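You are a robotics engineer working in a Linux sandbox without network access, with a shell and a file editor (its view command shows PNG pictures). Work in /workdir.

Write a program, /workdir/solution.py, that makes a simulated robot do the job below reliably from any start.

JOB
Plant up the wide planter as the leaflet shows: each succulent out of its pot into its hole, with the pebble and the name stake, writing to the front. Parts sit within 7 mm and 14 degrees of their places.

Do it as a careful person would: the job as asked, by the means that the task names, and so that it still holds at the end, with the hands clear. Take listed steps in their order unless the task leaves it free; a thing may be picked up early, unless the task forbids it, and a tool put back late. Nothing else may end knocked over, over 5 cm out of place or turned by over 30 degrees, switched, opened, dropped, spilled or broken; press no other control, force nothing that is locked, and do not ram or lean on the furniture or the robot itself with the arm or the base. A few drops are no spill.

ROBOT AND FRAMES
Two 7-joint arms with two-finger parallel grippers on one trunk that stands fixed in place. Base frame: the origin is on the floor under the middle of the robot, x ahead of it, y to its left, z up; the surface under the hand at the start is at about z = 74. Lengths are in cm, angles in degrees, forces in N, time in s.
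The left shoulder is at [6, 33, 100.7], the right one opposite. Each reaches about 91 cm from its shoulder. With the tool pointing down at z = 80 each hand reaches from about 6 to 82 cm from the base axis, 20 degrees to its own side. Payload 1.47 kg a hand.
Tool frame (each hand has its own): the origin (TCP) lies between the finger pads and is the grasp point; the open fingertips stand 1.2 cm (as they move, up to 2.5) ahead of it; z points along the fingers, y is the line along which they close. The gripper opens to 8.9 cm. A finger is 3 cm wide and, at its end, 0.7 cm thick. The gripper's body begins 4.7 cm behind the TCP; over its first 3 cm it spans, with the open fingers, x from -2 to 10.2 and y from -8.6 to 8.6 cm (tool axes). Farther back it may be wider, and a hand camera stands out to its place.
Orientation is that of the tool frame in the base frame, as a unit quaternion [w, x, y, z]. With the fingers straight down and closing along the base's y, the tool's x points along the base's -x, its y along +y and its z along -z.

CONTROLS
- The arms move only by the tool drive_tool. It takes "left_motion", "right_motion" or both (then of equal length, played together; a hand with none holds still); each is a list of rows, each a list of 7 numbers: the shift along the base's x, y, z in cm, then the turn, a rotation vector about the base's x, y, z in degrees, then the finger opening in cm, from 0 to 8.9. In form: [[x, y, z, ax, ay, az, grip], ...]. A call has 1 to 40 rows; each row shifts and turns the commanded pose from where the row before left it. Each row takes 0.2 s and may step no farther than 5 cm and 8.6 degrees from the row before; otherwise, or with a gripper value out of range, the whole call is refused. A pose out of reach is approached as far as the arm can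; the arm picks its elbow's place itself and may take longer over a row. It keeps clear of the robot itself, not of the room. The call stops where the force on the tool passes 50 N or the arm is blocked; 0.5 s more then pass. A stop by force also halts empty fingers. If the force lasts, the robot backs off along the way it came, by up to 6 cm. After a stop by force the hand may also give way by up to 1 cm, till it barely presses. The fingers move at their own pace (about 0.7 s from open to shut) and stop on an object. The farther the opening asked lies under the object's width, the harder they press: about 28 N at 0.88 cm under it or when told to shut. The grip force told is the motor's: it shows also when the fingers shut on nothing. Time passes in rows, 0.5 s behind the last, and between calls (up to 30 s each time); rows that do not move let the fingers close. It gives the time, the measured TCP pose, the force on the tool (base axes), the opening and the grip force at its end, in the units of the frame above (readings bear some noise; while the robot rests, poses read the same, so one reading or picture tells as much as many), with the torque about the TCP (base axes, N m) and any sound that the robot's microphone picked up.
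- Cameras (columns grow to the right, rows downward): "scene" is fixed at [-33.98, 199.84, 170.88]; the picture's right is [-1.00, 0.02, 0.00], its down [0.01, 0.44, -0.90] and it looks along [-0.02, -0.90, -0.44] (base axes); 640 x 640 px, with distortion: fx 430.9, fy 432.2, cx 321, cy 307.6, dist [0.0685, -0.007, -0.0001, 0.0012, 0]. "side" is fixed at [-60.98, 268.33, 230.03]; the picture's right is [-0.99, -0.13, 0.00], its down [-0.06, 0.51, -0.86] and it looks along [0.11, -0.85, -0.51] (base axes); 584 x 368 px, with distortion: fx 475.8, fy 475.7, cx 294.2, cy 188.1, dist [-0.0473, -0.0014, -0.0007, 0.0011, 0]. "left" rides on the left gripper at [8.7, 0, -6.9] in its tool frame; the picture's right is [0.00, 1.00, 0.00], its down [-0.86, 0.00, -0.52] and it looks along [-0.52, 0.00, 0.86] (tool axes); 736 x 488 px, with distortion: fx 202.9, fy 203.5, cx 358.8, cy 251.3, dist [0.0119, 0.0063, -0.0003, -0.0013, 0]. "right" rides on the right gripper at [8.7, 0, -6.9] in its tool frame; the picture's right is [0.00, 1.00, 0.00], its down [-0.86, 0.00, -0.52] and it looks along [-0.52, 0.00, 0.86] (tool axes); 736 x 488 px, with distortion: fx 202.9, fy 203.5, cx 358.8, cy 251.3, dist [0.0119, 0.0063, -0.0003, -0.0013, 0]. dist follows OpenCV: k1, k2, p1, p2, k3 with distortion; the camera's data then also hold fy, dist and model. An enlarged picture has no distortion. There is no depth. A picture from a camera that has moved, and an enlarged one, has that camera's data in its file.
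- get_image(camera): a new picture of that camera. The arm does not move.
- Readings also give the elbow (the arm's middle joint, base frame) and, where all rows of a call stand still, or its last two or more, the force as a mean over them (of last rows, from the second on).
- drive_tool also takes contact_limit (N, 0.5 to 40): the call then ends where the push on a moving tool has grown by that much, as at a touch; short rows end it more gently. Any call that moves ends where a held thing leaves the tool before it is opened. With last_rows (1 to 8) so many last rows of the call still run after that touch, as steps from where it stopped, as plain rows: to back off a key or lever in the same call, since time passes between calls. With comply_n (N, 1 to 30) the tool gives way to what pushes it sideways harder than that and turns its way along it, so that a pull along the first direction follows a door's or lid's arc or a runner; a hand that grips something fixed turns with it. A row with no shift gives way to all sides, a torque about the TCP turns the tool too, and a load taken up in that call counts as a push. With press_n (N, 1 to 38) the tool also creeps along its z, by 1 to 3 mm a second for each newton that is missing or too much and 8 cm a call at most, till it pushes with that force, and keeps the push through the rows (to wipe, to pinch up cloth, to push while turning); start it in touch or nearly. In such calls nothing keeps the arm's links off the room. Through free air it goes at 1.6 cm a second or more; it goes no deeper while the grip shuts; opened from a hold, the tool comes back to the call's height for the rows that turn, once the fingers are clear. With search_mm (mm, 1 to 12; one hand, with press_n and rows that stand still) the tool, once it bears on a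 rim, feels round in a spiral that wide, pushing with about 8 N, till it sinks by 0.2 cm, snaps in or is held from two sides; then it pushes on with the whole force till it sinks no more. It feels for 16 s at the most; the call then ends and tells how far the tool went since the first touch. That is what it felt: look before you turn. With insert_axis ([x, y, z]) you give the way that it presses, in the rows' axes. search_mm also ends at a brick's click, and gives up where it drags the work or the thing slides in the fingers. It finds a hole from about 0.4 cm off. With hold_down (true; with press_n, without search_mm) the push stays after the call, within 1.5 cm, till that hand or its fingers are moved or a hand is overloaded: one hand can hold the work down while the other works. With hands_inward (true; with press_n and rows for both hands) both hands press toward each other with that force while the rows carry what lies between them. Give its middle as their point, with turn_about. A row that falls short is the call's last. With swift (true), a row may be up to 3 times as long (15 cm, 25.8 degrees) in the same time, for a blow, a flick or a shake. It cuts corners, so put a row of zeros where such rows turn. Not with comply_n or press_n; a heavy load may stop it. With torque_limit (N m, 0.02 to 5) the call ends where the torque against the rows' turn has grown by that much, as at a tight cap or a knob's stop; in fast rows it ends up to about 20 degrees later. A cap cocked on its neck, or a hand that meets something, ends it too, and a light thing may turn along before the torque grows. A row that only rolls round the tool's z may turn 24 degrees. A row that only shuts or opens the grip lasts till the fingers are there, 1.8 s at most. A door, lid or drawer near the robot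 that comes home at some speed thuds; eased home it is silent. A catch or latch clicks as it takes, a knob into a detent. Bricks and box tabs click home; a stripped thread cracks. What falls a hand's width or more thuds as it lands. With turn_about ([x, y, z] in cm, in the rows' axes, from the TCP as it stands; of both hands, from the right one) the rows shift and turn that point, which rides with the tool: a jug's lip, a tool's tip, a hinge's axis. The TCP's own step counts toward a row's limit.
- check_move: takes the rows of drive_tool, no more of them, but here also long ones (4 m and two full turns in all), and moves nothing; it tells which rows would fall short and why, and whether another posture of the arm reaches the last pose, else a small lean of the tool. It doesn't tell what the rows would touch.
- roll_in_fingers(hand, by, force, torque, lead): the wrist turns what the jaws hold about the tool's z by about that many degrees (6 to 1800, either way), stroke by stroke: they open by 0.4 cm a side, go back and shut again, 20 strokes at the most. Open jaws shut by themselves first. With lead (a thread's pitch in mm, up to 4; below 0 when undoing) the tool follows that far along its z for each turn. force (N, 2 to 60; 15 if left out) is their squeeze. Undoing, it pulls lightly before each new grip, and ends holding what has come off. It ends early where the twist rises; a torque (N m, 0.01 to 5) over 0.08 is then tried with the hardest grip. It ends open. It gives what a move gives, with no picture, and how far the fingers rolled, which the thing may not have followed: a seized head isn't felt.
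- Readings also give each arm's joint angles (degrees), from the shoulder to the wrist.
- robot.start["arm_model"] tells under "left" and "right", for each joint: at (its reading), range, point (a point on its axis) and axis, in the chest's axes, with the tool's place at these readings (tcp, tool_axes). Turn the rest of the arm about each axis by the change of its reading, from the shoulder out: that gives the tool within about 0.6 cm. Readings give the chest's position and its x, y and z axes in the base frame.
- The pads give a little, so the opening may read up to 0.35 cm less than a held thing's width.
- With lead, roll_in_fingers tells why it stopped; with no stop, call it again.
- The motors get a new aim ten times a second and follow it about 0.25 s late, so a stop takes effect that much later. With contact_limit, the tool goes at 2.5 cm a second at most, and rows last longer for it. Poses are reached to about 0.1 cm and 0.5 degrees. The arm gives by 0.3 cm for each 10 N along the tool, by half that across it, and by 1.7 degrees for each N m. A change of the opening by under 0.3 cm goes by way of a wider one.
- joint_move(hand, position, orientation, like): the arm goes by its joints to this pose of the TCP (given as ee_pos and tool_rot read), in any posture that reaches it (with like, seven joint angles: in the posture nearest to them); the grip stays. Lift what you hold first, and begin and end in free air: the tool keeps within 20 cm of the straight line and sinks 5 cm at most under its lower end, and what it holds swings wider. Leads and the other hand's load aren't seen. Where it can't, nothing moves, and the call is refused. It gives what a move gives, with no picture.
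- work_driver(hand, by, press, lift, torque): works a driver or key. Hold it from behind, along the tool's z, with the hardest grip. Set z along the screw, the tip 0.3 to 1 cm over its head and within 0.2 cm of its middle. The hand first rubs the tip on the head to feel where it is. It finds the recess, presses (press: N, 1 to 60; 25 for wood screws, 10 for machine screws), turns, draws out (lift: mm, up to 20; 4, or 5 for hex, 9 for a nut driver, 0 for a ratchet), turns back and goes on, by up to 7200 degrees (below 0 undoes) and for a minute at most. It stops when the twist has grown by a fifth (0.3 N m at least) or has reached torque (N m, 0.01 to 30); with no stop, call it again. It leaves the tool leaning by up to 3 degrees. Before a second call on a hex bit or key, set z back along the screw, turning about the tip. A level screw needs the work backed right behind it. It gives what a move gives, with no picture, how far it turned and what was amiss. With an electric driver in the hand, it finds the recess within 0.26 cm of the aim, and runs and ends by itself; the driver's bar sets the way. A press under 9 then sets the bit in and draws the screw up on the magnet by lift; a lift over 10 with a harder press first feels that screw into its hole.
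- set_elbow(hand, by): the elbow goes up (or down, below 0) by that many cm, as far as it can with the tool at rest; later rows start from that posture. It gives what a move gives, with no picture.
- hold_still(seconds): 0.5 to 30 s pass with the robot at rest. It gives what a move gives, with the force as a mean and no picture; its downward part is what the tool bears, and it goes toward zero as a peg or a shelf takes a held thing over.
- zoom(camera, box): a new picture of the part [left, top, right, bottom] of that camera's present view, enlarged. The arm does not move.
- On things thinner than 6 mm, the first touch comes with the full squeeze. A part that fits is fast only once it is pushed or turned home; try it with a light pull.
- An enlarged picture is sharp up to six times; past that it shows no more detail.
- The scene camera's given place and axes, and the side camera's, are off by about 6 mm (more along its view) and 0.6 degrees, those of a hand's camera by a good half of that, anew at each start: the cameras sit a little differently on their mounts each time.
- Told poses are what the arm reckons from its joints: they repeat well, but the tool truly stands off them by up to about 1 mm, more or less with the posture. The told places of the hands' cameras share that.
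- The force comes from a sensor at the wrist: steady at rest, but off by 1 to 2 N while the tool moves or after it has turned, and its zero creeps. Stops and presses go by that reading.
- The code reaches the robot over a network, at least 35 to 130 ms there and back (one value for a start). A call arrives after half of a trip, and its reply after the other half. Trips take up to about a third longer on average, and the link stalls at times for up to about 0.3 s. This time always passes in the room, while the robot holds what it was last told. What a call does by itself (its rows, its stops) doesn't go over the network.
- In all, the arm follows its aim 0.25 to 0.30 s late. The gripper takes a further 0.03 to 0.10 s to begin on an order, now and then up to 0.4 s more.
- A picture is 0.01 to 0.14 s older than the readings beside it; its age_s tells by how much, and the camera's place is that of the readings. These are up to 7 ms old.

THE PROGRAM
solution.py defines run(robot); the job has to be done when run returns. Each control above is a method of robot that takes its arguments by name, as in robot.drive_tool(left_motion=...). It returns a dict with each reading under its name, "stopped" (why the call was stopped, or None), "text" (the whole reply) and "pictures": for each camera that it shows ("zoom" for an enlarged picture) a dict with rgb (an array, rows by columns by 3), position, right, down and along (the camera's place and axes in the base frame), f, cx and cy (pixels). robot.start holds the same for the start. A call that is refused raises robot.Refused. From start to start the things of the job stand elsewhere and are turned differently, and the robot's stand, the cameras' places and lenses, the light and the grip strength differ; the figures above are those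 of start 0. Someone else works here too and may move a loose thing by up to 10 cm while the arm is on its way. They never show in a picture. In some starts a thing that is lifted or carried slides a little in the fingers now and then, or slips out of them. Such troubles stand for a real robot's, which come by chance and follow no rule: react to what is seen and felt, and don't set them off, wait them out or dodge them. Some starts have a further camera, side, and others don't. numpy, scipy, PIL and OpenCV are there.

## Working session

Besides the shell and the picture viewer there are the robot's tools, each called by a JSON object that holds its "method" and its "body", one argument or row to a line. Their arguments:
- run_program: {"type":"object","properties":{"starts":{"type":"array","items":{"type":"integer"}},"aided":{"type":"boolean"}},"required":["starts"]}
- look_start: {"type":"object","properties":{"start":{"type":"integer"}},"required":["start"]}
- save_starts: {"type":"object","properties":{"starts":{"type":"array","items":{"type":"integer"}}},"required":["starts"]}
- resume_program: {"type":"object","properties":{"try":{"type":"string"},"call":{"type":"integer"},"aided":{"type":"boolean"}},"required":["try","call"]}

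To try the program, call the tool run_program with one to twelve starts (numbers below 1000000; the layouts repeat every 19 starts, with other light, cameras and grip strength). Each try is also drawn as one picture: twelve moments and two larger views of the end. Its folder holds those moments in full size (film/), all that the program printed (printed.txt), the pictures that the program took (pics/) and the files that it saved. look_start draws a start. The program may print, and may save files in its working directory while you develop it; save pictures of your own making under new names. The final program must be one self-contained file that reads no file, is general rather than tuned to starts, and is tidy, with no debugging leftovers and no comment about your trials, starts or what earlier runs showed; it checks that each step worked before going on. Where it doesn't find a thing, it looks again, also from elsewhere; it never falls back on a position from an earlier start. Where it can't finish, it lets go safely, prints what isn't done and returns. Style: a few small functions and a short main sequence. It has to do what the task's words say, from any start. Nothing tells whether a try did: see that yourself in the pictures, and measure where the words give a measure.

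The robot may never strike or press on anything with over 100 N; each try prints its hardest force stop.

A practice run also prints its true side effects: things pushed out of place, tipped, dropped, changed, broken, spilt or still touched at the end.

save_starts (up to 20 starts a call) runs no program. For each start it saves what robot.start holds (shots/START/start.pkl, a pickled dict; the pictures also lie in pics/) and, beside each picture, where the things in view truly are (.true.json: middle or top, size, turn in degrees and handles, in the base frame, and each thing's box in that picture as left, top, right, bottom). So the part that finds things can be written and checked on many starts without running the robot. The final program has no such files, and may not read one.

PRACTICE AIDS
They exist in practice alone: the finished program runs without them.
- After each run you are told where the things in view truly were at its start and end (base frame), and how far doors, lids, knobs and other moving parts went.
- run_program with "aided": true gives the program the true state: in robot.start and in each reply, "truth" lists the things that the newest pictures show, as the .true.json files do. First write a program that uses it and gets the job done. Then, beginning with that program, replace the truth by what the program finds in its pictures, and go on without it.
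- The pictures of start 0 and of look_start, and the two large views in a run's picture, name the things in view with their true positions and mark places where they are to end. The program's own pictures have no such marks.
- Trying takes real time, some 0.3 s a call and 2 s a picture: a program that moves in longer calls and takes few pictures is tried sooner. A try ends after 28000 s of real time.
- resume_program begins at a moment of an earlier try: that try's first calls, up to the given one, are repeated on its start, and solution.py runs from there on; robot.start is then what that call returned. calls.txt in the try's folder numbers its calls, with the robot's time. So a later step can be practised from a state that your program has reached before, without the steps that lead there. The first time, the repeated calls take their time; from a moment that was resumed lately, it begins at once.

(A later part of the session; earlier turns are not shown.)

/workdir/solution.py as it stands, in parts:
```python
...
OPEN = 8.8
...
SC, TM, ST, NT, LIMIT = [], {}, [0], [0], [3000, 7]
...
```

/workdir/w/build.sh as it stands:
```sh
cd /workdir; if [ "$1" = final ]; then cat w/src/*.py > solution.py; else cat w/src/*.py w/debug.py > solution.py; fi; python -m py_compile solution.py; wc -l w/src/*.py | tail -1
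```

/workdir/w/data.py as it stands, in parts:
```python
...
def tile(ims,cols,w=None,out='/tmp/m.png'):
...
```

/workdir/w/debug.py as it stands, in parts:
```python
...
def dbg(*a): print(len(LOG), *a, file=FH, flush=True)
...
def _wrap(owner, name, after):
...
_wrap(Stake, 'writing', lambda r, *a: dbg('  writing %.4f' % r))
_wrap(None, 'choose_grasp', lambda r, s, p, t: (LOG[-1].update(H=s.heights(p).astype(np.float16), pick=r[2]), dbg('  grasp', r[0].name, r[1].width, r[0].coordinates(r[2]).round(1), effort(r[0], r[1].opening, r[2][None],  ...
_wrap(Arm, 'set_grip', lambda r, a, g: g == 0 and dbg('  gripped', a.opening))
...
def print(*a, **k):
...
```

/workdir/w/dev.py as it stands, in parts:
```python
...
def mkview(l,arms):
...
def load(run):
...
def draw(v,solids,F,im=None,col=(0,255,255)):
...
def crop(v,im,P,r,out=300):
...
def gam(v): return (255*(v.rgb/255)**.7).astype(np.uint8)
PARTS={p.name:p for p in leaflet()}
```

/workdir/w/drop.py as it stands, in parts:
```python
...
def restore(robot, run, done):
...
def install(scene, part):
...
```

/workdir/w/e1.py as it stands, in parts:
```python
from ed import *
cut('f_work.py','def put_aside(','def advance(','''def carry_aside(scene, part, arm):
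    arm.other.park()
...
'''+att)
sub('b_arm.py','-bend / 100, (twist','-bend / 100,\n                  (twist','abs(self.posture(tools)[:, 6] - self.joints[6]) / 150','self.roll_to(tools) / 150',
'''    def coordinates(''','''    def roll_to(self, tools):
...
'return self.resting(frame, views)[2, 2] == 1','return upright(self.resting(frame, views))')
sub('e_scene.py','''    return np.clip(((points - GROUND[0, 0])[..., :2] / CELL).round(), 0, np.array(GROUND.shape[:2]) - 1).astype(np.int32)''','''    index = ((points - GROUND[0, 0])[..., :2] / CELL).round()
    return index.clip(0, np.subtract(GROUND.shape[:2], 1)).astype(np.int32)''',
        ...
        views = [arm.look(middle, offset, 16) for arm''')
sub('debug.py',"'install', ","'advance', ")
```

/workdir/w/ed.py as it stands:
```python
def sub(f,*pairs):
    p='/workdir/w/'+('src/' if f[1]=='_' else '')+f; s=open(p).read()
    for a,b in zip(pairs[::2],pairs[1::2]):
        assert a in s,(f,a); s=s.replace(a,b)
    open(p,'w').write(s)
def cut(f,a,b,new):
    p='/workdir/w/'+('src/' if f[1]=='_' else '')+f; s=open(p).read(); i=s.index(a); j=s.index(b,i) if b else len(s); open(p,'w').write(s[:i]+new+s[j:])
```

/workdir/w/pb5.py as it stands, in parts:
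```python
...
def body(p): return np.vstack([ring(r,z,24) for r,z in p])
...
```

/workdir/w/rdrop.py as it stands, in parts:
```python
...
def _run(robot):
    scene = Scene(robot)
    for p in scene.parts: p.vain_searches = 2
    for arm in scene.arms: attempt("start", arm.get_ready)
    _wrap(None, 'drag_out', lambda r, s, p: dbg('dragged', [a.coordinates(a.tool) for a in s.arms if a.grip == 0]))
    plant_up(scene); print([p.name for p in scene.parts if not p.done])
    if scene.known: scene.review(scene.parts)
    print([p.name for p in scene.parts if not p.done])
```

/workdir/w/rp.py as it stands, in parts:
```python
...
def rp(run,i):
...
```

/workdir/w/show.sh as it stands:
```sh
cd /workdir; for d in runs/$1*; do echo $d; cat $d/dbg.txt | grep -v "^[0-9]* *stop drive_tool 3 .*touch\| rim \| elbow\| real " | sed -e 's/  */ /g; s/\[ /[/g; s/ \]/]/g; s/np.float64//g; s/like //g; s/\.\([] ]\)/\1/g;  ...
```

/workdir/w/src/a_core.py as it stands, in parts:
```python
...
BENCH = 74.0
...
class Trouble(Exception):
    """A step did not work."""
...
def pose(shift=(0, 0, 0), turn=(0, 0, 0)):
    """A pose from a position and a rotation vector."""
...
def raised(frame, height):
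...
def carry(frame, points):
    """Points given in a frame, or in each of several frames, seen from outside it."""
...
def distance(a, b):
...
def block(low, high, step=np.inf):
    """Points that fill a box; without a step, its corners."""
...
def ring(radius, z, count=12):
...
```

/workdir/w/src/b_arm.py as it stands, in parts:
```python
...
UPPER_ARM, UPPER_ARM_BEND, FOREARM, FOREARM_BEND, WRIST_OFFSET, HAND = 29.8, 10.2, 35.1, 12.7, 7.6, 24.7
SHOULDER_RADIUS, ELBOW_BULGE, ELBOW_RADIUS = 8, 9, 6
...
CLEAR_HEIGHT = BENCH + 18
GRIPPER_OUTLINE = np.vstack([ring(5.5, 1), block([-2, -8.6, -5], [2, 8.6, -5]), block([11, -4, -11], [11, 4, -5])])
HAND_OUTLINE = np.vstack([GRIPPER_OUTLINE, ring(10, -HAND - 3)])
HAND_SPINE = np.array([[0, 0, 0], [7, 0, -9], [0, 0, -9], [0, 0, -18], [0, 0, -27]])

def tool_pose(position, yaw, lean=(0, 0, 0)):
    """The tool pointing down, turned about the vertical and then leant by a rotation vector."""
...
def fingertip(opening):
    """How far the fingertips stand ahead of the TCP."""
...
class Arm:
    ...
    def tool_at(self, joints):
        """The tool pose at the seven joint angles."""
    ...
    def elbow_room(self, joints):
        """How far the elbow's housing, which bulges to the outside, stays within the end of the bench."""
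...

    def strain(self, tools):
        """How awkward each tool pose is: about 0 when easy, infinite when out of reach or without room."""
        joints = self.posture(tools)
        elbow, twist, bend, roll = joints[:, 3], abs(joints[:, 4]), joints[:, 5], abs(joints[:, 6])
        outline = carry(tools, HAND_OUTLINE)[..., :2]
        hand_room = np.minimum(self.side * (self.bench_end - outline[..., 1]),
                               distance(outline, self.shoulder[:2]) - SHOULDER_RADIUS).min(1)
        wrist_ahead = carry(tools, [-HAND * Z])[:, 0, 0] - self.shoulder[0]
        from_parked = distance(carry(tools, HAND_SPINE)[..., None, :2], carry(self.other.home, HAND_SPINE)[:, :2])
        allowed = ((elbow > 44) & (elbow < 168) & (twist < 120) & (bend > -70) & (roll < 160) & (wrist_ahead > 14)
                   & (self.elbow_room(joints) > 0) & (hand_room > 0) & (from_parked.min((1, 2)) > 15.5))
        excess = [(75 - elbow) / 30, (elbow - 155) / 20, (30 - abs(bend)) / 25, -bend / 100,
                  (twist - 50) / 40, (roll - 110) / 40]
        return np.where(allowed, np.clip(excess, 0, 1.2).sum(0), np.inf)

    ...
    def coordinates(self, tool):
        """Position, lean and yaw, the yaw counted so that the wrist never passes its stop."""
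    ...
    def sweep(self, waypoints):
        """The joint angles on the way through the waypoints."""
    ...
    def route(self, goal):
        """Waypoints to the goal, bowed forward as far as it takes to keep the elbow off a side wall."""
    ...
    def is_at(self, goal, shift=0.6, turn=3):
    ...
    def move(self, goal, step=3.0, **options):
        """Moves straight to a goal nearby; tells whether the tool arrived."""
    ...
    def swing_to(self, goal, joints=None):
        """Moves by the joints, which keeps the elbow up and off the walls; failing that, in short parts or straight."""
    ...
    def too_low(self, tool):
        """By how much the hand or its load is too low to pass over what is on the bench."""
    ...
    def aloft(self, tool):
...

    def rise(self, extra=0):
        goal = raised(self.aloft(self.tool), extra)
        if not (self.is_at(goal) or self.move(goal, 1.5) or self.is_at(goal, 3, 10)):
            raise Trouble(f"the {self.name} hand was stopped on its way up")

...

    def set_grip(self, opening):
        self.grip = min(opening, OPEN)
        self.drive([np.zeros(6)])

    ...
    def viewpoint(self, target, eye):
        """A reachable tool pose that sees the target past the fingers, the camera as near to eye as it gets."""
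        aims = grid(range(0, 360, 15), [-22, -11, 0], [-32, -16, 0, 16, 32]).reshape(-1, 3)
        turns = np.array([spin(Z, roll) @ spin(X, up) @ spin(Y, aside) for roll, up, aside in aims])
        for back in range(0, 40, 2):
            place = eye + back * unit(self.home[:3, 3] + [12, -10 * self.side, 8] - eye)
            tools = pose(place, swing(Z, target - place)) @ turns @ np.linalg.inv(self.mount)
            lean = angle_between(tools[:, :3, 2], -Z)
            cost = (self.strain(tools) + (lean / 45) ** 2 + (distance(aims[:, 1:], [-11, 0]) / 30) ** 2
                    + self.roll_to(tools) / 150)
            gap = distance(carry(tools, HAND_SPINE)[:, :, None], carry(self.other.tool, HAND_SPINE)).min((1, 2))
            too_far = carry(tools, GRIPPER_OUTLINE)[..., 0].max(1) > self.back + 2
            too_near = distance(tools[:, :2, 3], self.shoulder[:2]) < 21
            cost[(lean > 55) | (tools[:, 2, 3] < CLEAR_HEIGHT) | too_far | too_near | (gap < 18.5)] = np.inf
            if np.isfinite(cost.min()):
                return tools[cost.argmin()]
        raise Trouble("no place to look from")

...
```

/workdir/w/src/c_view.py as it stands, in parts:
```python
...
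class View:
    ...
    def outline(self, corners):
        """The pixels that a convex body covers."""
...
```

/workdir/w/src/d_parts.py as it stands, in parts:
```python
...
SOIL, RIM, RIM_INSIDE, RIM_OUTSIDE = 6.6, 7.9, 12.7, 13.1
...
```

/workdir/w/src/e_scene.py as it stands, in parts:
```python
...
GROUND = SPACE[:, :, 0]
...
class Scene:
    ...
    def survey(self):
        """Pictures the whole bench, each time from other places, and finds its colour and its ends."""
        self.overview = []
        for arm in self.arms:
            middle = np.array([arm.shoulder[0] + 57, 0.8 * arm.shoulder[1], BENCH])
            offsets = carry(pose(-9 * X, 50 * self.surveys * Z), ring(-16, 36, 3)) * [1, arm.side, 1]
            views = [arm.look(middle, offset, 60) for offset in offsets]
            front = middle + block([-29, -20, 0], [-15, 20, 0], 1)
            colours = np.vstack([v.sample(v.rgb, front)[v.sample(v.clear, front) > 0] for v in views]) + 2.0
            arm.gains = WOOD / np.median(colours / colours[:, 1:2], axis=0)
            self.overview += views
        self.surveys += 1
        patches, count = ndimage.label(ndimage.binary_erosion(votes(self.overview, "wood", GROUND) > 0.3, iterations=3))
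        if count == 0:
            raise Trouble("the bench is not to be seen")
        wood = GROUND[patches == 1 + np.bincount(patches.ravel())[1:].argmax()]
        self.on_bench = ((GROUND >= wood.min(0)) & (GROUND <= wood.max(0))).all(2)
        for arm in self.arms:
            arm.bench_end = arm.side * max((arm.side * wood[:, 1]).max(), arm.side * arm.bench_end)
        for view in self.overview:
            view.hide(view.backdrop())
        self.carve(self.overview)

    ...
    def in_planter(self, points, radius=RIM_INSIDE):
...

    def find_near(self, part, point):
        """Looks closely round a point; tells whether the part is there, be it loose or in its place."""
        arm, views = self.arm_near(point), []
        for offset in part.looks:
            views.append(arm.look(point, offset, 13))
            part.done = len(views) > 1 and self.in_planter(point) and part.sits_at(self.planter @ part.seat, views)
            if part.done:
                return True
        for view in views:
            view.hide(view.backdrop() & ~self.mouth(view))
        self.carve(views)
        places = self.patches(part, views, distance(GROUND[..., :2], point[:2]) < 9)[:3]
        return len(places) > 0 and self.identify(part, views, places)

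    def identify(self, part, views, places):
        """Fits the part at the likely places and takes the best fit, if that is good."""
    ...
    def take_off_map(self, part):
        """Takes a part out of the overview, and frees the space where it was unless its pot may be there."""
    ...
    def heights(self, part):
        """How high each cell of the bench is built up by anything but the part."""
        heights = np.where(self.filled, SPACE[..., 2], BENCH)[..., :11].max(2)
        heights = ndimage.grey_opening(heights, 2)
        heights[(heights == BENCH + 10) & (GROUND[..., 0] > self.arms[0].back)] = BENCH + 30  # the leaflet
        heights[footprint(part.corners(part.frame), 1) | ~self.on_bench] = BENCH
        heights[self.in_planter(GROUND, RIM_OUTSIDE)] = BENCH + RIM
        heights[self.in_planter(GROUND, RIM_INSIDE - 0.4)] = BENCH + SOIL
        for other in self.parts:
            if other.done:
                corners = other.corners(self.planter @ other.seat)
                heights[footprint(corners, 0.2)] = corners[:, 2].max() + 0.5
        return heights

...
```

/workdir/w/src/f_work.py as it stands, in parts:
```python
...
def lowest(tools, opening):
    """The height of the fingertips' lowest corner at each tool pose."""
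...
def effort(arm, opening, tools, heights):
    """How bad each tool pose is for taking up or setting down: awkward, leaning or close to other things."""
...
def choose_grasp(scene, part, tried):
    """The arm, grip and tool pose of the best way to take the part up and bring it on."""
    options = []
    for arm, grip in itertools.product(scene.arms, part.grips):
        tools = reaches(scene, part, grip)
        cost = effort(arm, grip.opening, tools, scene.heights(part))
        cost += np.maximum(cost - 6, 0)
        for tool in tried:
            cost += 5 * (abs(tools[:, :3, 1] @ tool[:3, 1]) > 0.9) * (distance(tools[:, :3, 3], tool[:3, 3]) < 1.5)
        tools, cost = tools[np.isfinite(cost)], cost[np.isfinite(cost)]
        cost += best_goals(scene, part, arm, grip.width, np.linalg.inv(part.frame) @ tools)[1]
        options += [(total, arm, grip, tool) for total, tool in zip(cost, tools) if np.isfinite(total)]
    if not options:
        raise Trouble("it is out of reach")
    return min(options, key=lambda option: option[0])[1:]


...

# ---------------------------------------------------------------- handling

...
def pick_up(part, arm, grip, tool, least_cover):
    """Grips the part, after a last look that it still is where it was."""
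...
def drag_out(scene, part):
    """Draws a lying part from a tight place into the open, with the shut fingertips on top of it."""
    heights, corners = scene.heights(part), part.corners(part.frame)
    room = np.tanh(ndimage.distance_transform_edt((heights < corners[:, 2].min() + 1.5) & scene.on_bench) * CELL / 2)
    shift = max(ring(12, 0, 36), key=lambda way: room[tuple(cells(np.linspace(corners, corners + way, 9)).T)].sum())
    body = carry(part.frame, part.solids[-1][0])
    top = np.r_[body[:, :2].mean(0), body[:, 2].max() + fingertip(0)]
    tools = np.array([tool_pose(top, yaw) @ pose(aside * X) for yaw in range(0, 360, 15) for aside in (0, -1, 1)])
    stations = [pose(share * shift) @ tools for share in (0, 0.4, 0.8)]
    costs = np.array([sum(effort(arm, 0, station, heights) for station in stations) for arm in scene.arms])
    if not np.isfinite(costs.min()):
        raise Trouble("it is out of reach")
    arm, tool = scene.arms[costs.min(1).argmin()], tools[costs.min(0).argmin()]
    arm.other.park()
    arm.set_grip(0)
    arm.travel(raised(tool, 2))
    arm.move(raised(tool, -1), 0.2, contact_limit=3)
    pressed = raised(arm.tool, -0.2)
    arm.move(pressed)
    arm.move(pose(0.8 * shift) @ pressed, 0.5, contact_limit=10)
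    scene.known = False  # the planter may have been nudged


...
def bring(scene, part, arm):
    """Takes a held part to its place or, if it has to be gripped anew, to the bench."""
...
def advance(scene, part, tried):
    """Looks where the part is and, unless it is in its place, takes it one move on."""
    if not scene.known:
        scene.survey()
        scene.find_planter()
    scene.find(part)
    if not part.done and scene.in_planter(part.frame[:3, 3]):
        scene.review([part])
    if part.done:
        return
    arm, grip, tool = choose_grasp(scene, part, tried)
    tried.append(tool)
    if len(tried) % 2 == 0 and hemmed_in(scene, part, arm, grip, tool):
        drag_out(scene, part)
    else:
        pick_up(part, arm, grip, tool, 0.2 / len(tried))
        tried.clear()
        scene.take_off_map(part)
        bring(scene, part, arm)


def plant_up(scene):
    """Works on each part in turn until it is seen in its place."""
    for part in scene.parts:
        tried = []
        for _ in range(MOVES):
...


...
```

```bash
cd /workdir/w; cp -r src src_bak_053; python - <<'E'
from ed import *
cut('b_arm.py','GRIPPER_OUTLINE =','HAND_SPINE =','''GRIPPER_BODY = np.vstack([block([-2, -8.6, -5], [2, 8.6, -5]), block([11, -4, -11], [11, 4, -5])])
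GRIPPER_OUTLINE = np.vstack([GRIPPER_BODY, ring(5.5, 1)])
HAND_OUTLINE = np.vstack([GRIPPER_BODY, ring(10, -HAND - 3)])
TURNING_ROOM = np.vstack([ring(5.5, 1), ring(8.5, -6)])
''')
sub('b_arm.py','''        outline = carry(tools, HAND_OUTLINE)[..., :2]
        hand_room = np.minimum(self.side * (self.bench_end - outline[..., 1]),
                               distance(outline, self.shoulder[:2]) - SHOULDER_RADIUS).min(1)
''','''        from_shoulder = distance(carry(tools, GRIPPER_OUTLINE)[..., :2], self.shoulder[:2]).min(1)
''','''                   & (self.elbow_room(joints) > 0) & (hand_room > 0) & (from_parked.min((1, 2)) > 15.5))
''','''                   & (self.elbow_room(joints) > 0) & (self.beyond_end(tools, HAND_OUTLINE) == 0)
                   & (from_shoulder > SHOULDER_RADIUS) & (from_parked.min((1, 2)) > 15.5))
''','''(roll - 110) / 40]
''','''(roll - 110) / 40, self.beyond_end(tools, TURNING_ROOM) / 2]
''','''    def strain(self, tools):
''','''    def beyond_end(self, tools, outline):
        """How far an outline in the tool's frame stands out over the end of the bench, where a wall may be."""
        return (self.side * (carry(tools, outline)[..., 1] - self.bench_end)).max(-1, initial=0)

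    def strain(self, tools):
''','''            too_far = carry(tools, GRIPPER_OUTLINE)[..., 0].max(1) > self.back + 2
            too_near = distance(tools[:, :2, 3], self.shoulder[:2]) < 21
            cost[(lean > 55) | (tools[:, 2, 3] < CLEAR_HEIGHT) | too_far | too_near | (gap < 18.5)] = np.inf
''','''            too_far = carry(tools, GRIPPER_OUTLINE)[..., 0].max(1) > self.back + 2
            cramped = (distance(tools[:, :2, 3], self.shoulder[:2]) < 21) | (self.beyond_end(tools, TURNING_ROOM) > 0)
            cost[(lean > 55) | (tools[:, 2, 3] < CLEAR_HEIGHT) | too_far | cramped | (gap < 18.5)] = np.inf
''')
cut('b_arm.py','    def rise(self','    def set_grip(','''    def in_the_open(self, tool):
        """The pose near another, aloft and off the wall, from which the hand can swing freely."""
        return pose(-self.side * self.beyond_end(tool, TURNING_ROOM) * Y) @ self.aloft(tool)

    def draw_back(self, goal):
        if not (self.is_at(goal) or self.move(goal, 1.5) or self.is_at(goal, 3, 10)):
            raise Trouble(f"the {self.name} hand was stopped on its way up")

    def rise(self):
        self.draw_back(self.aloft(self.tool))

    def travel(self, goal):
        """Goes up to a clear height, allowing for the dip of the joints' way, across, and down to the goal."""
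        self.rise()
        self.draw_back(self.in_the_open(self.tool))
        dip = max(self.too_low(self.tool_at(joints)) for joints in self.sweep(self.route(self.in_the_open(goal))))
        dip *= dip > 0.7
        self.draw_back(raised(self.tool, dip))
        if not (all(self.swing_to(tool) for tool in self.route(raised(self.in_the_open(goal), dip)))
                and all(self.is_at(tool) or self.move(tool, contact_limit=6) for tool in (self.aloft(goal), goal))):
            raise Trouble(f"the {self.name} hand was stopped on its way")

''')
sub('e_scene.py','''        heights[self.in_planter(GROUND, RIM_OUTSIDE)] = BENCH + RIM
''','''        for arm in self.arms:
            heights[arm.side * (GROUND[..., 1] - arm.bench_end) > 3] = BENCH + 30
        heights[self.in_planter(GROUND, RIM_OUTSIDE)] = BENCH + RIM
''')
cut('f_work.py','    if not options:','# ---------------------------------------------------------------- handling','''    return min(options, key=lambda option: option[0])[1:] if options else None


def hemmed_in(scene, part, arm, grip, tool):
    """Whether the part lies low between other things that leave no room for this grasp."""
    return part.frame[2, 3] < BENCH + 5 and effort(arm, grip.opening, tool[None], scene.heights(part))[0] > 8


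''')
sub('f_work.py','''of the best way to take the part up and bring it on."""''','''of the best way to take the part up and bring it on, if there is any."""''',
'''    top = np.r_[body[:, :2].mean(0), body[:, 2].max() + fingertip(0)]
    tools = np.array([tool_pose(top, yaw) @ pose(aside * X) for yaw in range(0, 360, 15) for aside in (0, -1, 1)])
''','''    top = np.r_[body[:, :2].mean(0), body[:, 2].max()]
    ways = itertools.product(range(0, 360, 15), [0 * X, *ring(18, 0, 4), *ring(33, 0, 4)], (0, -1, 1))
    tools = np.array([tool_pose(top, yaw, lean) @ pose([aside, 0, -fingertip(0)]) for yaw, lean, aside in ways])
    tools = tools[lowest(tools, 0) > top[2] - 0.3]
''')
cut('f_work.py','    arm, grip, tool = choose_grasp(scene, part, tried)','def plant_up','''    choice = choose_grasp(scene, part, tried)
    if choice is None:
        drag_out(scene, part)
        return
    arm, grip, tool = choice
    tried.append(tool)
    if len(tried) % 2 == 0 and hemmed_in(scene, part, arm, grip, tool):
        drag_out(scene, part)
        return
    pick_up(part, arm, grip, tool, 0.2 / len(tried))
    tried.clear()
    scene.take_off_map(part)
    bring(scene, part, arm)


''')
sub('debug.py',"_wrap(None, 'choose_grasp', lambda r, s, p, t: (","_wrap(None, 'drag_out', lambda r, s, p: dbg('dragged', [a.coordinates(a.tool).round(1) for a in s.arms if a.grip == 0]))\n_wrap(None, 'choose_grasp', lambda r, s, p, t: r and (")
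sub('rdrop.py',"    _wrap(None, 'drag_out', lambda r, s, p: dbg('dragged', [a.coordinates(a.tool) for a in s.arms if a.grip == 0]))\n","")
E
cat > t1.py <<'E'
from rp import *
L,T,arms=load('053_start227'); ims=[]; p=PARTS['golden sedum']
for i in (55,57,60,62): 
    v=mkview(L[i],arms); ims.append(crop(v,draw(v,p.solids,L[58 if i<59 else 63]['F'],gam(v).copy()),[61,-64,77],12,360))
tile(ims,4)
for i in 59,64:
    s,p=rp('053_start227',i); c=choose_grasp(s,p,[])
    print(c and (c[0].coordinates(c[2]),c[1].width,effort(c[0],c[1].opening,c[2][None],s.heights(p))))
E
python t1.py; grep -n zoom ../runs/053_start227/calls.txt | sed -n '61p'
```

```text
(array([ 58.16, -63.35,  76.75, -51.78, -14.91,   0.  , 195.94]), 4.6, array([42.92]))
(array([ 59.89, -65.4 ,  77.47, -49.64, -24.26,   0.  , 211.44]), 4.6, array([29.92]))
240:240 425.3 s zoom
```

View /tmp/m.png

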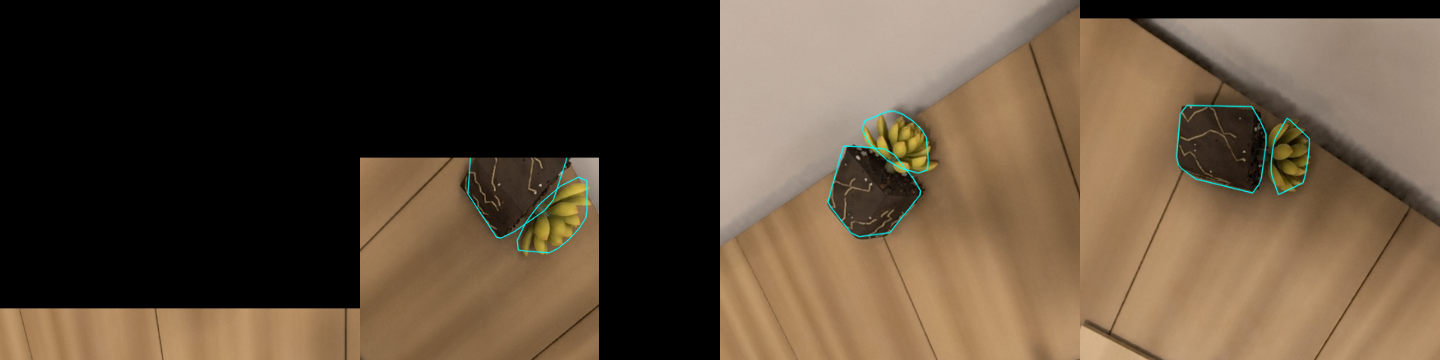

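```bash
cd /workdir/w; python - <<'E'
from ed import *
sub('e_scene.py','''    def find_near(self, part, point):
''','''    def find_near(self, part, point, first=True):
''','''        return len(places) > 0 and self.identify(part, views, places)
''','''        found = len(places) > 0 and self.identify(part, views, places)
        if found and first and distance(part.frame[:2, 3], point[:2]) > 7:  # it was at the pictures' edge
            return self.find_near(part, part.frame[:3, 3], False)
        return found
''')
cut('f_work.py','def hemmed_in','# ---------------------------------------------------------------- handling','''def hemmed_in(scene, part, arm, grip, tool, limit):
    """Whether the part lies low between other things that leave no room for this grasp."""
    return part.frame[2, 3] < BENCH + 5 and effort(arm, grip.opening, tool[None], scene.heights(part))[0] > limit


''')
cut('f_work.py','    choice = choose_grasp(scene, part, tried)','def plant_up','''    choice = choose_grasp(scene, part, tried)
    if choice:
        tried.append(choice[-1])
    if not choice or hemmed_in(scene, part, *choice, 20 * len(tried) if len(tried) % 2 else 8):
        drag_out(scene, part)
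    else:
        pick_up(part, *choice, 0.2 / len(tried))
        tried.clear()
        scene.take_off_map(part)
        bring(scene, part, choice[0])


''')
E
cat > exp8.py <<'E'

LIMIT[:] = 1500, 5
DROP = {}
def _run(robot):
    scene = restore(robot, '053_start227', range(4))
    for a in scene.arms: a.set_grip(OPEN)
    scene.survey()
    install(scene, scene.parts[4])
E
sh build.sh; cat drop.py exp8.py >> ../solution.py
```

```text
 1288 total
```

{"method": "resume_program", "body": {
  "try": "053_start227",
  "call": 240,
  "aided": true
}}

```text
start 227: the program crashed; ended at 567 s after 91 calls; force stops 0; side effects: none; picture: runs/054_start227/film.png
truly, at the start (base frame, cm): white ghost plant middle [64.0, 25.7, 79.4], turned -90.0 degrees; coppertone sedum middle [72.9, 20.2, 78.2], turned -96.0 degrees; purple aeonium middle [56.2, 34.1, 78.2], turned 162.0 degrees; dwarf aloe middle [48.0, 16.5, 78.6], turned 145.0 degrees; pink echeveria middle [72.2, -42.7, 78.2], turned 165.0 degrees; blue chalk senecio middle [72.8, -26.7, 78.5], turned 74.0 degrees; golden sedum middle [63.0, -46.3, 79.1], turned -24.0 degrees; name stake middle [55.2, -44.5, 79.7], turned -90.0 degrees; river pebble middle [55.0, -38.0, 76.0], turned -90.0 degrees; dwarf aloe nursery pot middle [55.0, 16.5, 77.8], turned -90.0 degrees; purple aeonium nursery pot middle [55.0, 25.5, 77.8], turned -90.0 degrees; coppertone sedum nursery pot middle [64.0, 16.5, 77.8], turned -90.0 degrees; four-pot board middle [59.5, 21.0, 75.1], turned -90.0 degrees; wide planter middle [59.5, -6.5, 77.9], turned -90.0 degrees; white ghost plant nursery pot middle [64.0, 25.5, 77.8], turned -90.0 degrees; golden sedum nursery pot middle [55.0, -29.5, 77.8], turned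 -90.0 degrees
truly, at the end (base frame, cm): white ghost plant middle [59.3, -13.9, 80.4], turned -91.0 degrees; coppertone sedum middle [72.9, 20.2, 78.2], turned -96.0 degrees; purple aeonium middle [66.2, -10.2, 80.4], turned 179.0 degrees; dwarf aloe middle [59.4, -6.5, 80.8], turned -179.0 degrees; pink echeveria middle [72.2, -42.7, 78.2], turned 165.0 degrees; blue chalk senecio middle [65.8, -3.0, 80.7], turned -179.0 degrees; golden sedum middle [63.3, -63.9, 76.1], turned 24.0 degrees; name stake middle [55.3, -44.5, 79.7], turned -90.0 degrees; river pebble middle [55.0, -38.0, 76.0], turned -90.0 degrees; blue chalk senecio nursery pot middle [64.0, -38.5, 77.8], turned -90.0 degrees; three-pot board middle [59.5, -36.5, 75.7], turned -90.0 degrees; golden sedum nursery pot middle [55.0, -29.5, 77.8], turned -90.0 degrees; pink echeveria nursery pot middle [64.0, -29.5, 77.8], turned -90.0 degrees; purple aeonium nursery pot middle [55.0, 25.5, 77.8], turned -90.0 degrees; dwarf aloe nursery pot middle [55.0, 16.5, 77.8], turned -90.0 degrees; white ghost plant nursery pot middle [64.0, 25.4, 77.8], turned -90.0 degrees
Traceback (most recent call last):
  File "solution.py", line 1364, in run
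    try: _run(P())
         ~~~~^^^^^
  File "solution.py", line 1404, in _run
    install(scene, scene.parts[4])
    ~~~~~~~^^^^^^^^^^^^^^^^^^^^^^^
  File "solution.py", line 1394, in install
    attempt(part.name, advance, scene, part, tried)
    ~~~~~~~^^^^^^^^^^^^^^^^^^^^^^^^^^^^^^^^^^^^^^^^
  File "solution.py", line 27, in attempt
    step(*arguments)
    ~~~~^^^^^^^^^^^^
  File "solution.py", line 1250, in advance
    scene.find(part)
    ~~~~~~~~~~^^^^^^
  File "solution.py", line 963, in find
    if part.frame is not None and self.find_near(part, part.frame[:3, 3]):
                                  ~~~~~~~~~~~~~~^^^^^^^^^^^^^^^^^^^^^^^^^
  File "solution.py", line 1304, in g
    try: r = f(*a, **k)
             ~^^^^^^^^^
  File "solution.py", line 943, in find_near
    return self.find_near(part, part.frame[:3, 3], False)
           ~~~~~~~~~~~~~~^^^^^^^^^^^^^^^^^^^^^^^^^^^^^^^^
  File "solution.py", line 1306, in g
    after(r, *a); return r
    ~~~~~^^^^^^^
TypeError: <lambda>() takes 4 positional arguments but 5 were given
```

```bash
cd /workdir/w; sh show.sh 054 | cut -c1-400; grep stop ../runs/054*/dbg.txt | cut -c1-100
```

```text
runs/054_start227
6 survey ends [(54.5), (-68.0)] [array([.97, 1 , 1.02]), array([.92, 1 , 1.04])]
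 11.7 11.7 11.410 GOLDEN [60.2 -66.2 77.4] err [-.05 -0 .63] tilt 75/85 yaw -24 1.8 grasp right 4.6 [59.8 -65.6 77.9 -42.7 -29 0 217.3] [21.9] gripped .0
10 dragged [array([64.2, -55.3, 80.3, -18.1, -0 , 0 , 270.1])]
16 survey ends [(56.0), (-68.0)] [array([.97, 1 , 1.02]), array([.92, 1 , 1.04])]
24 planter [59.5 -6.58] -.66 [59.5, -6.5, 77.9]
10     stop drive_tool 3 [64.21, -64.92, 80.72] d): touch 
```

```bash
cd /workdir/w && cat debug.py && cat build.sh && cat drop.py && cat exp8.py
```

```text
# ---- DEBUG
import pickle, time, sys
LOG, T = [], {}
np.set_printoptions(precision=2, suppress=True)
FH = open('dbg.txt', 'w')
def dbg(*a): print(len(LOG), *a, file=FH, flush=True)
def _err(part, F):
    t = T.get(part.name)
    if not t: return '%s tilt %.0f' % (F[:3, 3], angle_between(F[:3, 2], Z))
    return '%s err %s tilt %.0f/%d yaw %.0f' % (F[:3, 3].round(1), carry(F, [0, 0, t['size'][2] / 2 - part.foot]) - t['centre'], angle_between(F[:3, 2], Z), t['tilt'], wrap(bearing(F[:3, 0]) - t['yaw'] - 90, 360 if 'stake' in part.name else 90))
def _wrap(owner, name, after):
    f = getattr(owner, name) if owner else globals()[name]
    def g(*a, **k):
        try: r = f(*a, **k)
        except Trouble as e: raise
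        after(r, *a); return r
    if owner: setattr(owner, name, g)
    else: globals()[name] = g
def _tag():
    f = sys._getframe(); names = []
    while f: names.append(f.f_code.co_name); part = f.f_locals.get('part'); f = f.f_back; names += ['@' + part.name] if isinstance(part, Part) else []
    return next((n for n in names if n in ('survey', 'find_planter', 'find_near', 'pick_up', 'inspect', 'bring', 'advance', 'review')), ''), next((n[1:] for n in names if n[0] == '@'), '')
_wrap(View, '__init__', lambda r, v, pic, arm: LOG.append(dict(tag=_tag()[0], part=_tag()[1], arm=arm.name, tool=arm.tool, opening=arm.opening, other=arm.other.tool, other_opening=arm.other.opening, T=dict(T))))
_wrap(Scene, 'survey', lambda r, s: dbg('survey ends', [a.bench_end for a in s.arms], [a.gains / a.gains[1] for a in s.arms]))
_wrap(Scene, 'find_planter', lambda r, s: dbg('planter', s.planter[:2, 3], round(bearing(s.planter[:3, 0]), 2), T.get('wide planter', {}).get('centre')))
_wrap(Part, 'cover', lambda r, p, F, vs: (LOG[-1].update(F=F, n=len(vs)), _tag()[0] == 'pick_up' and FH.write('  cover %.2f ' % r)))
_wrap(Part, 'fit', lambda r, p, s, vs, g: _tag()[0] == 'inspect' and (lambda F: (LOG[-1].update(F=F, n=2, G=r), dbg('  held %.1f' % agreement(s, r, vs, r[:3, 3]), _err(p, F))))(next(a.tool for a in SC[0].arms if a.grip == 0) @ r))
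_wrap(Scene, 'find_near', lambda r, s, p, pt: p.done or dbg(p.name[:6].upper(), _err(p, p.frame) if r else 'not at %s' % pt, p.grip_depth))
def _seat(r, p, seat, vs):
    F = refine(p.solids_seated, seat, vs, p.wobble); LOG[-1].update(F=F, n=len(vs))
    dbg('  seated', p.name[:6], r, F[:3, 3] - seat[:3, 3], np.array([np.divide(*p.pixels(carry(F, c), vs) + 1e-6) for c, _ in p.solids_seated]), T.get(p.name, {}).get('foot_top_z'))
_wrap(Part, 'sits_at', _seat)
_wrap(Stake, 'writing', lambda r, *a: dbg('  writing %.4f' % r))
_wrap(None, 'drag_out', lambda r, s, p: dbg('dragged', [a.coordinates(a.tool).round(1) for a in s.arms if a.grip == 0]))
_wrap(None, 'choose_grasp', lambda r, s, p, t: r and (LOG[-1].update(H=s.heights(p).astype(np.float16), pick=r[2]), dbg('  grasp', r[0].name, r[1].width, r[0].coordinates(r[2]).round(1), effort(r[0], r[1].opening, r[2][None], s.heights(p)))))
_wrap(Arm, 'set_grip', lambda r, a, g: g == 0 and dbg('  gripped', a.opening))
_wrap(None, 'inspect', lambda r, s, p, a, g: dbg('  slid', (r @ np.linalg.inv(g))[:3, 3], turn_between(g, r).round(), a.opening))
_wrap(None, 'best_goals', lambda r, s, p, a, w, g: len(g) == 1 and dbg('  goal', a.coordinates(r[0][0] @ g[0]).round(1), r[1]))
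_wrap(None, 'insert', lambda r, a, p, g, t, s: dbg('  insert', r, a.tool[:3, 3] - (g @ t)[:3, 3], round(turn_between(g @ t, a.tool)[2])))
EL = {}
SC, TM, ST, NT, LIMIT = [], {}, [0], [0], [3000, 7]
_print = print
def print(*a, **k):
    _print(*a, **k)
    if not k: NT[0] += 1; dbg('PRINT', *a)
_wrap(Scene, 'check_planter', lambda r, s, vs: dbg('  rim %.2f' % (lambda rim: votes(vs, 'red', rim).sum() / votes(vs, 'any', rim).sum())(carry(s.planter, ring(RIM_INSIDE + 0.2, RIM - 0.3, 120)))))
_wrap(Part, 'likeness', lambda r, *a: FH.write('  like %.1f' % r))
_wrap(Scene, '__init__', lambda r, s, robot: SC.append(s))
_run = run
def run(robot):
    T.update({t['name']: t for t in robot.start.get('truth', [])})
    for n in ('left', 'right'):
        if n not in robot.start.setdefault('pictures', {}): robot.start['pictures'][n] = robot.get_image(camera=n)['pictures'][n]
    class P:
        start, Refused = robot.start, robot.Refused
        def __getattr__(s, k):
            def f(**kw):
                if time.time() - t0 > LIMIT[0] or NT[0] > LIMIT[1]: raise SystemError('abort')
                t1 = time.time()
                try: r = getattr(robot, k)(**kw)
                except robot.Refused as e: dbg('REFUSED', k, str(e)[:150]); raise
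                T.update({t['name']: t for t in r.get('truth', [])})
                TM.setdefault(k + ('c' if 'contact_limit' in kw else ''), []).append((time.time() - t1, r.get('time', ST[0]) - ST[0])); ST[0] = r.get('time', ST[0])
                if 'right_elbow' in r:
                    q = r['right_joint angles']; e = r['right_elbow'][1] - 9 * np.cos(np.radians(q[0] + q[2])) - 6
                    if e < EL.get(k, [0])[0]: EL[k] = round(e, 1), len(LOG), np.round(q)
                    EL['q3'] = max(EL.get('q3', 0), abs(q[2]))
                if r['stopped'] or 'out of reach' in r['text']:
                    h = kw.get('hand') or next(iter(kw)).split('_')[0]
                    dbg('    stop', k, kw.get('contact_limit'), r.get(h + '_ee_pos'), str(r['stopped'])[28:130].replace('the force on the tool changed by as much as was asked', 'touch').split('; the comm')[0], [l[-90:] for l in r['text'].split('\n') if 'reach' in l] or '')
                return r
            return f
    t0 = time.time()
    try: _run(P())
    finally:
        dbg('real', round(time.time() - t0), 'cpu', round(time.process_time()), {k: (len(v), np.sum(v, 0).round()) for k, v in TM.items()})
        s = SC[0]; dbg('elbow', EL)
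        T['_cal'] = [(a.mount_error, a.gains) for a in s.arms]; T['_planter'] = s.planter
        pickle.dump((LOG, T), open('log.pkl', 'wb'))
cd /workdir; if [ "$1" = final ]; then cat w/src/*.py > solution.py; else cat w/src/*.py w/debug.py > solution.py; fi; python -m py_compile solution.py; wc -l w/src/*.py | tail -1

_bring = bring
def bring(scene, part, arm):
    d = DROP.get(part.name[:4]) and DROP[part.name[:4]].pop(0)
    if d:
        goal = arm.aloft(arm.tool); goal[:2, 3] = scene.planter[:2, 3] + d[:2]
        if len(d) > 2: goal = turned(goal, d[2])
        if len(d) > 3: goal[2, 3] = d[3]
        if np.isfinite(arm.strain(goal[None])[0]):
            arm.travel(goal); arm.set_grip(7); arm.set_grip(0); arm.snap(goal[:3, 3] - 12 * Z, 20)
            dbg('DROPPED', T[part.name]); NT[0] -= 1; raise Trouble('dropped')
    _bring(scene, part, arm)
def restore(robot, run, done):
    scene = Scene(robot); L0, T0 = pickle.load(open(f'/workdir/runs/{run}/log.pkl', 'rb'))
    scene.planter, scene.known = T0['_planter'], True
    for a, (m, g) in zip(scene.arms, T0['_cal']):
        a.mount_error, a.gains, a.back = m, g, scene.planter[0, 3] + 20
        if robot.start[a.name + '_finger_force'] > 10: a.grip, a.overhang = 0, 8
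    for i in done: scene.parts[i].done = True
    return scene
def install(scene, part):
    tried = []
    for _ in range(MOVES):
        if not part.done and part.vain_searches < 1:
            attempt(part.name, advance, scene, part, tried)
            attempt(part.name, free_hands, scene, part)
    dbg(T.get(part.name))

LIMIT[:] = 1500, 5
DROP = {}
def _run(robot):
    scene = restore(robot, '053_start227', range(4))
    for a in scene.arms: a.set_grip(OPEN)
    scene.survey()
    install(scene, scene.parts[4])
```

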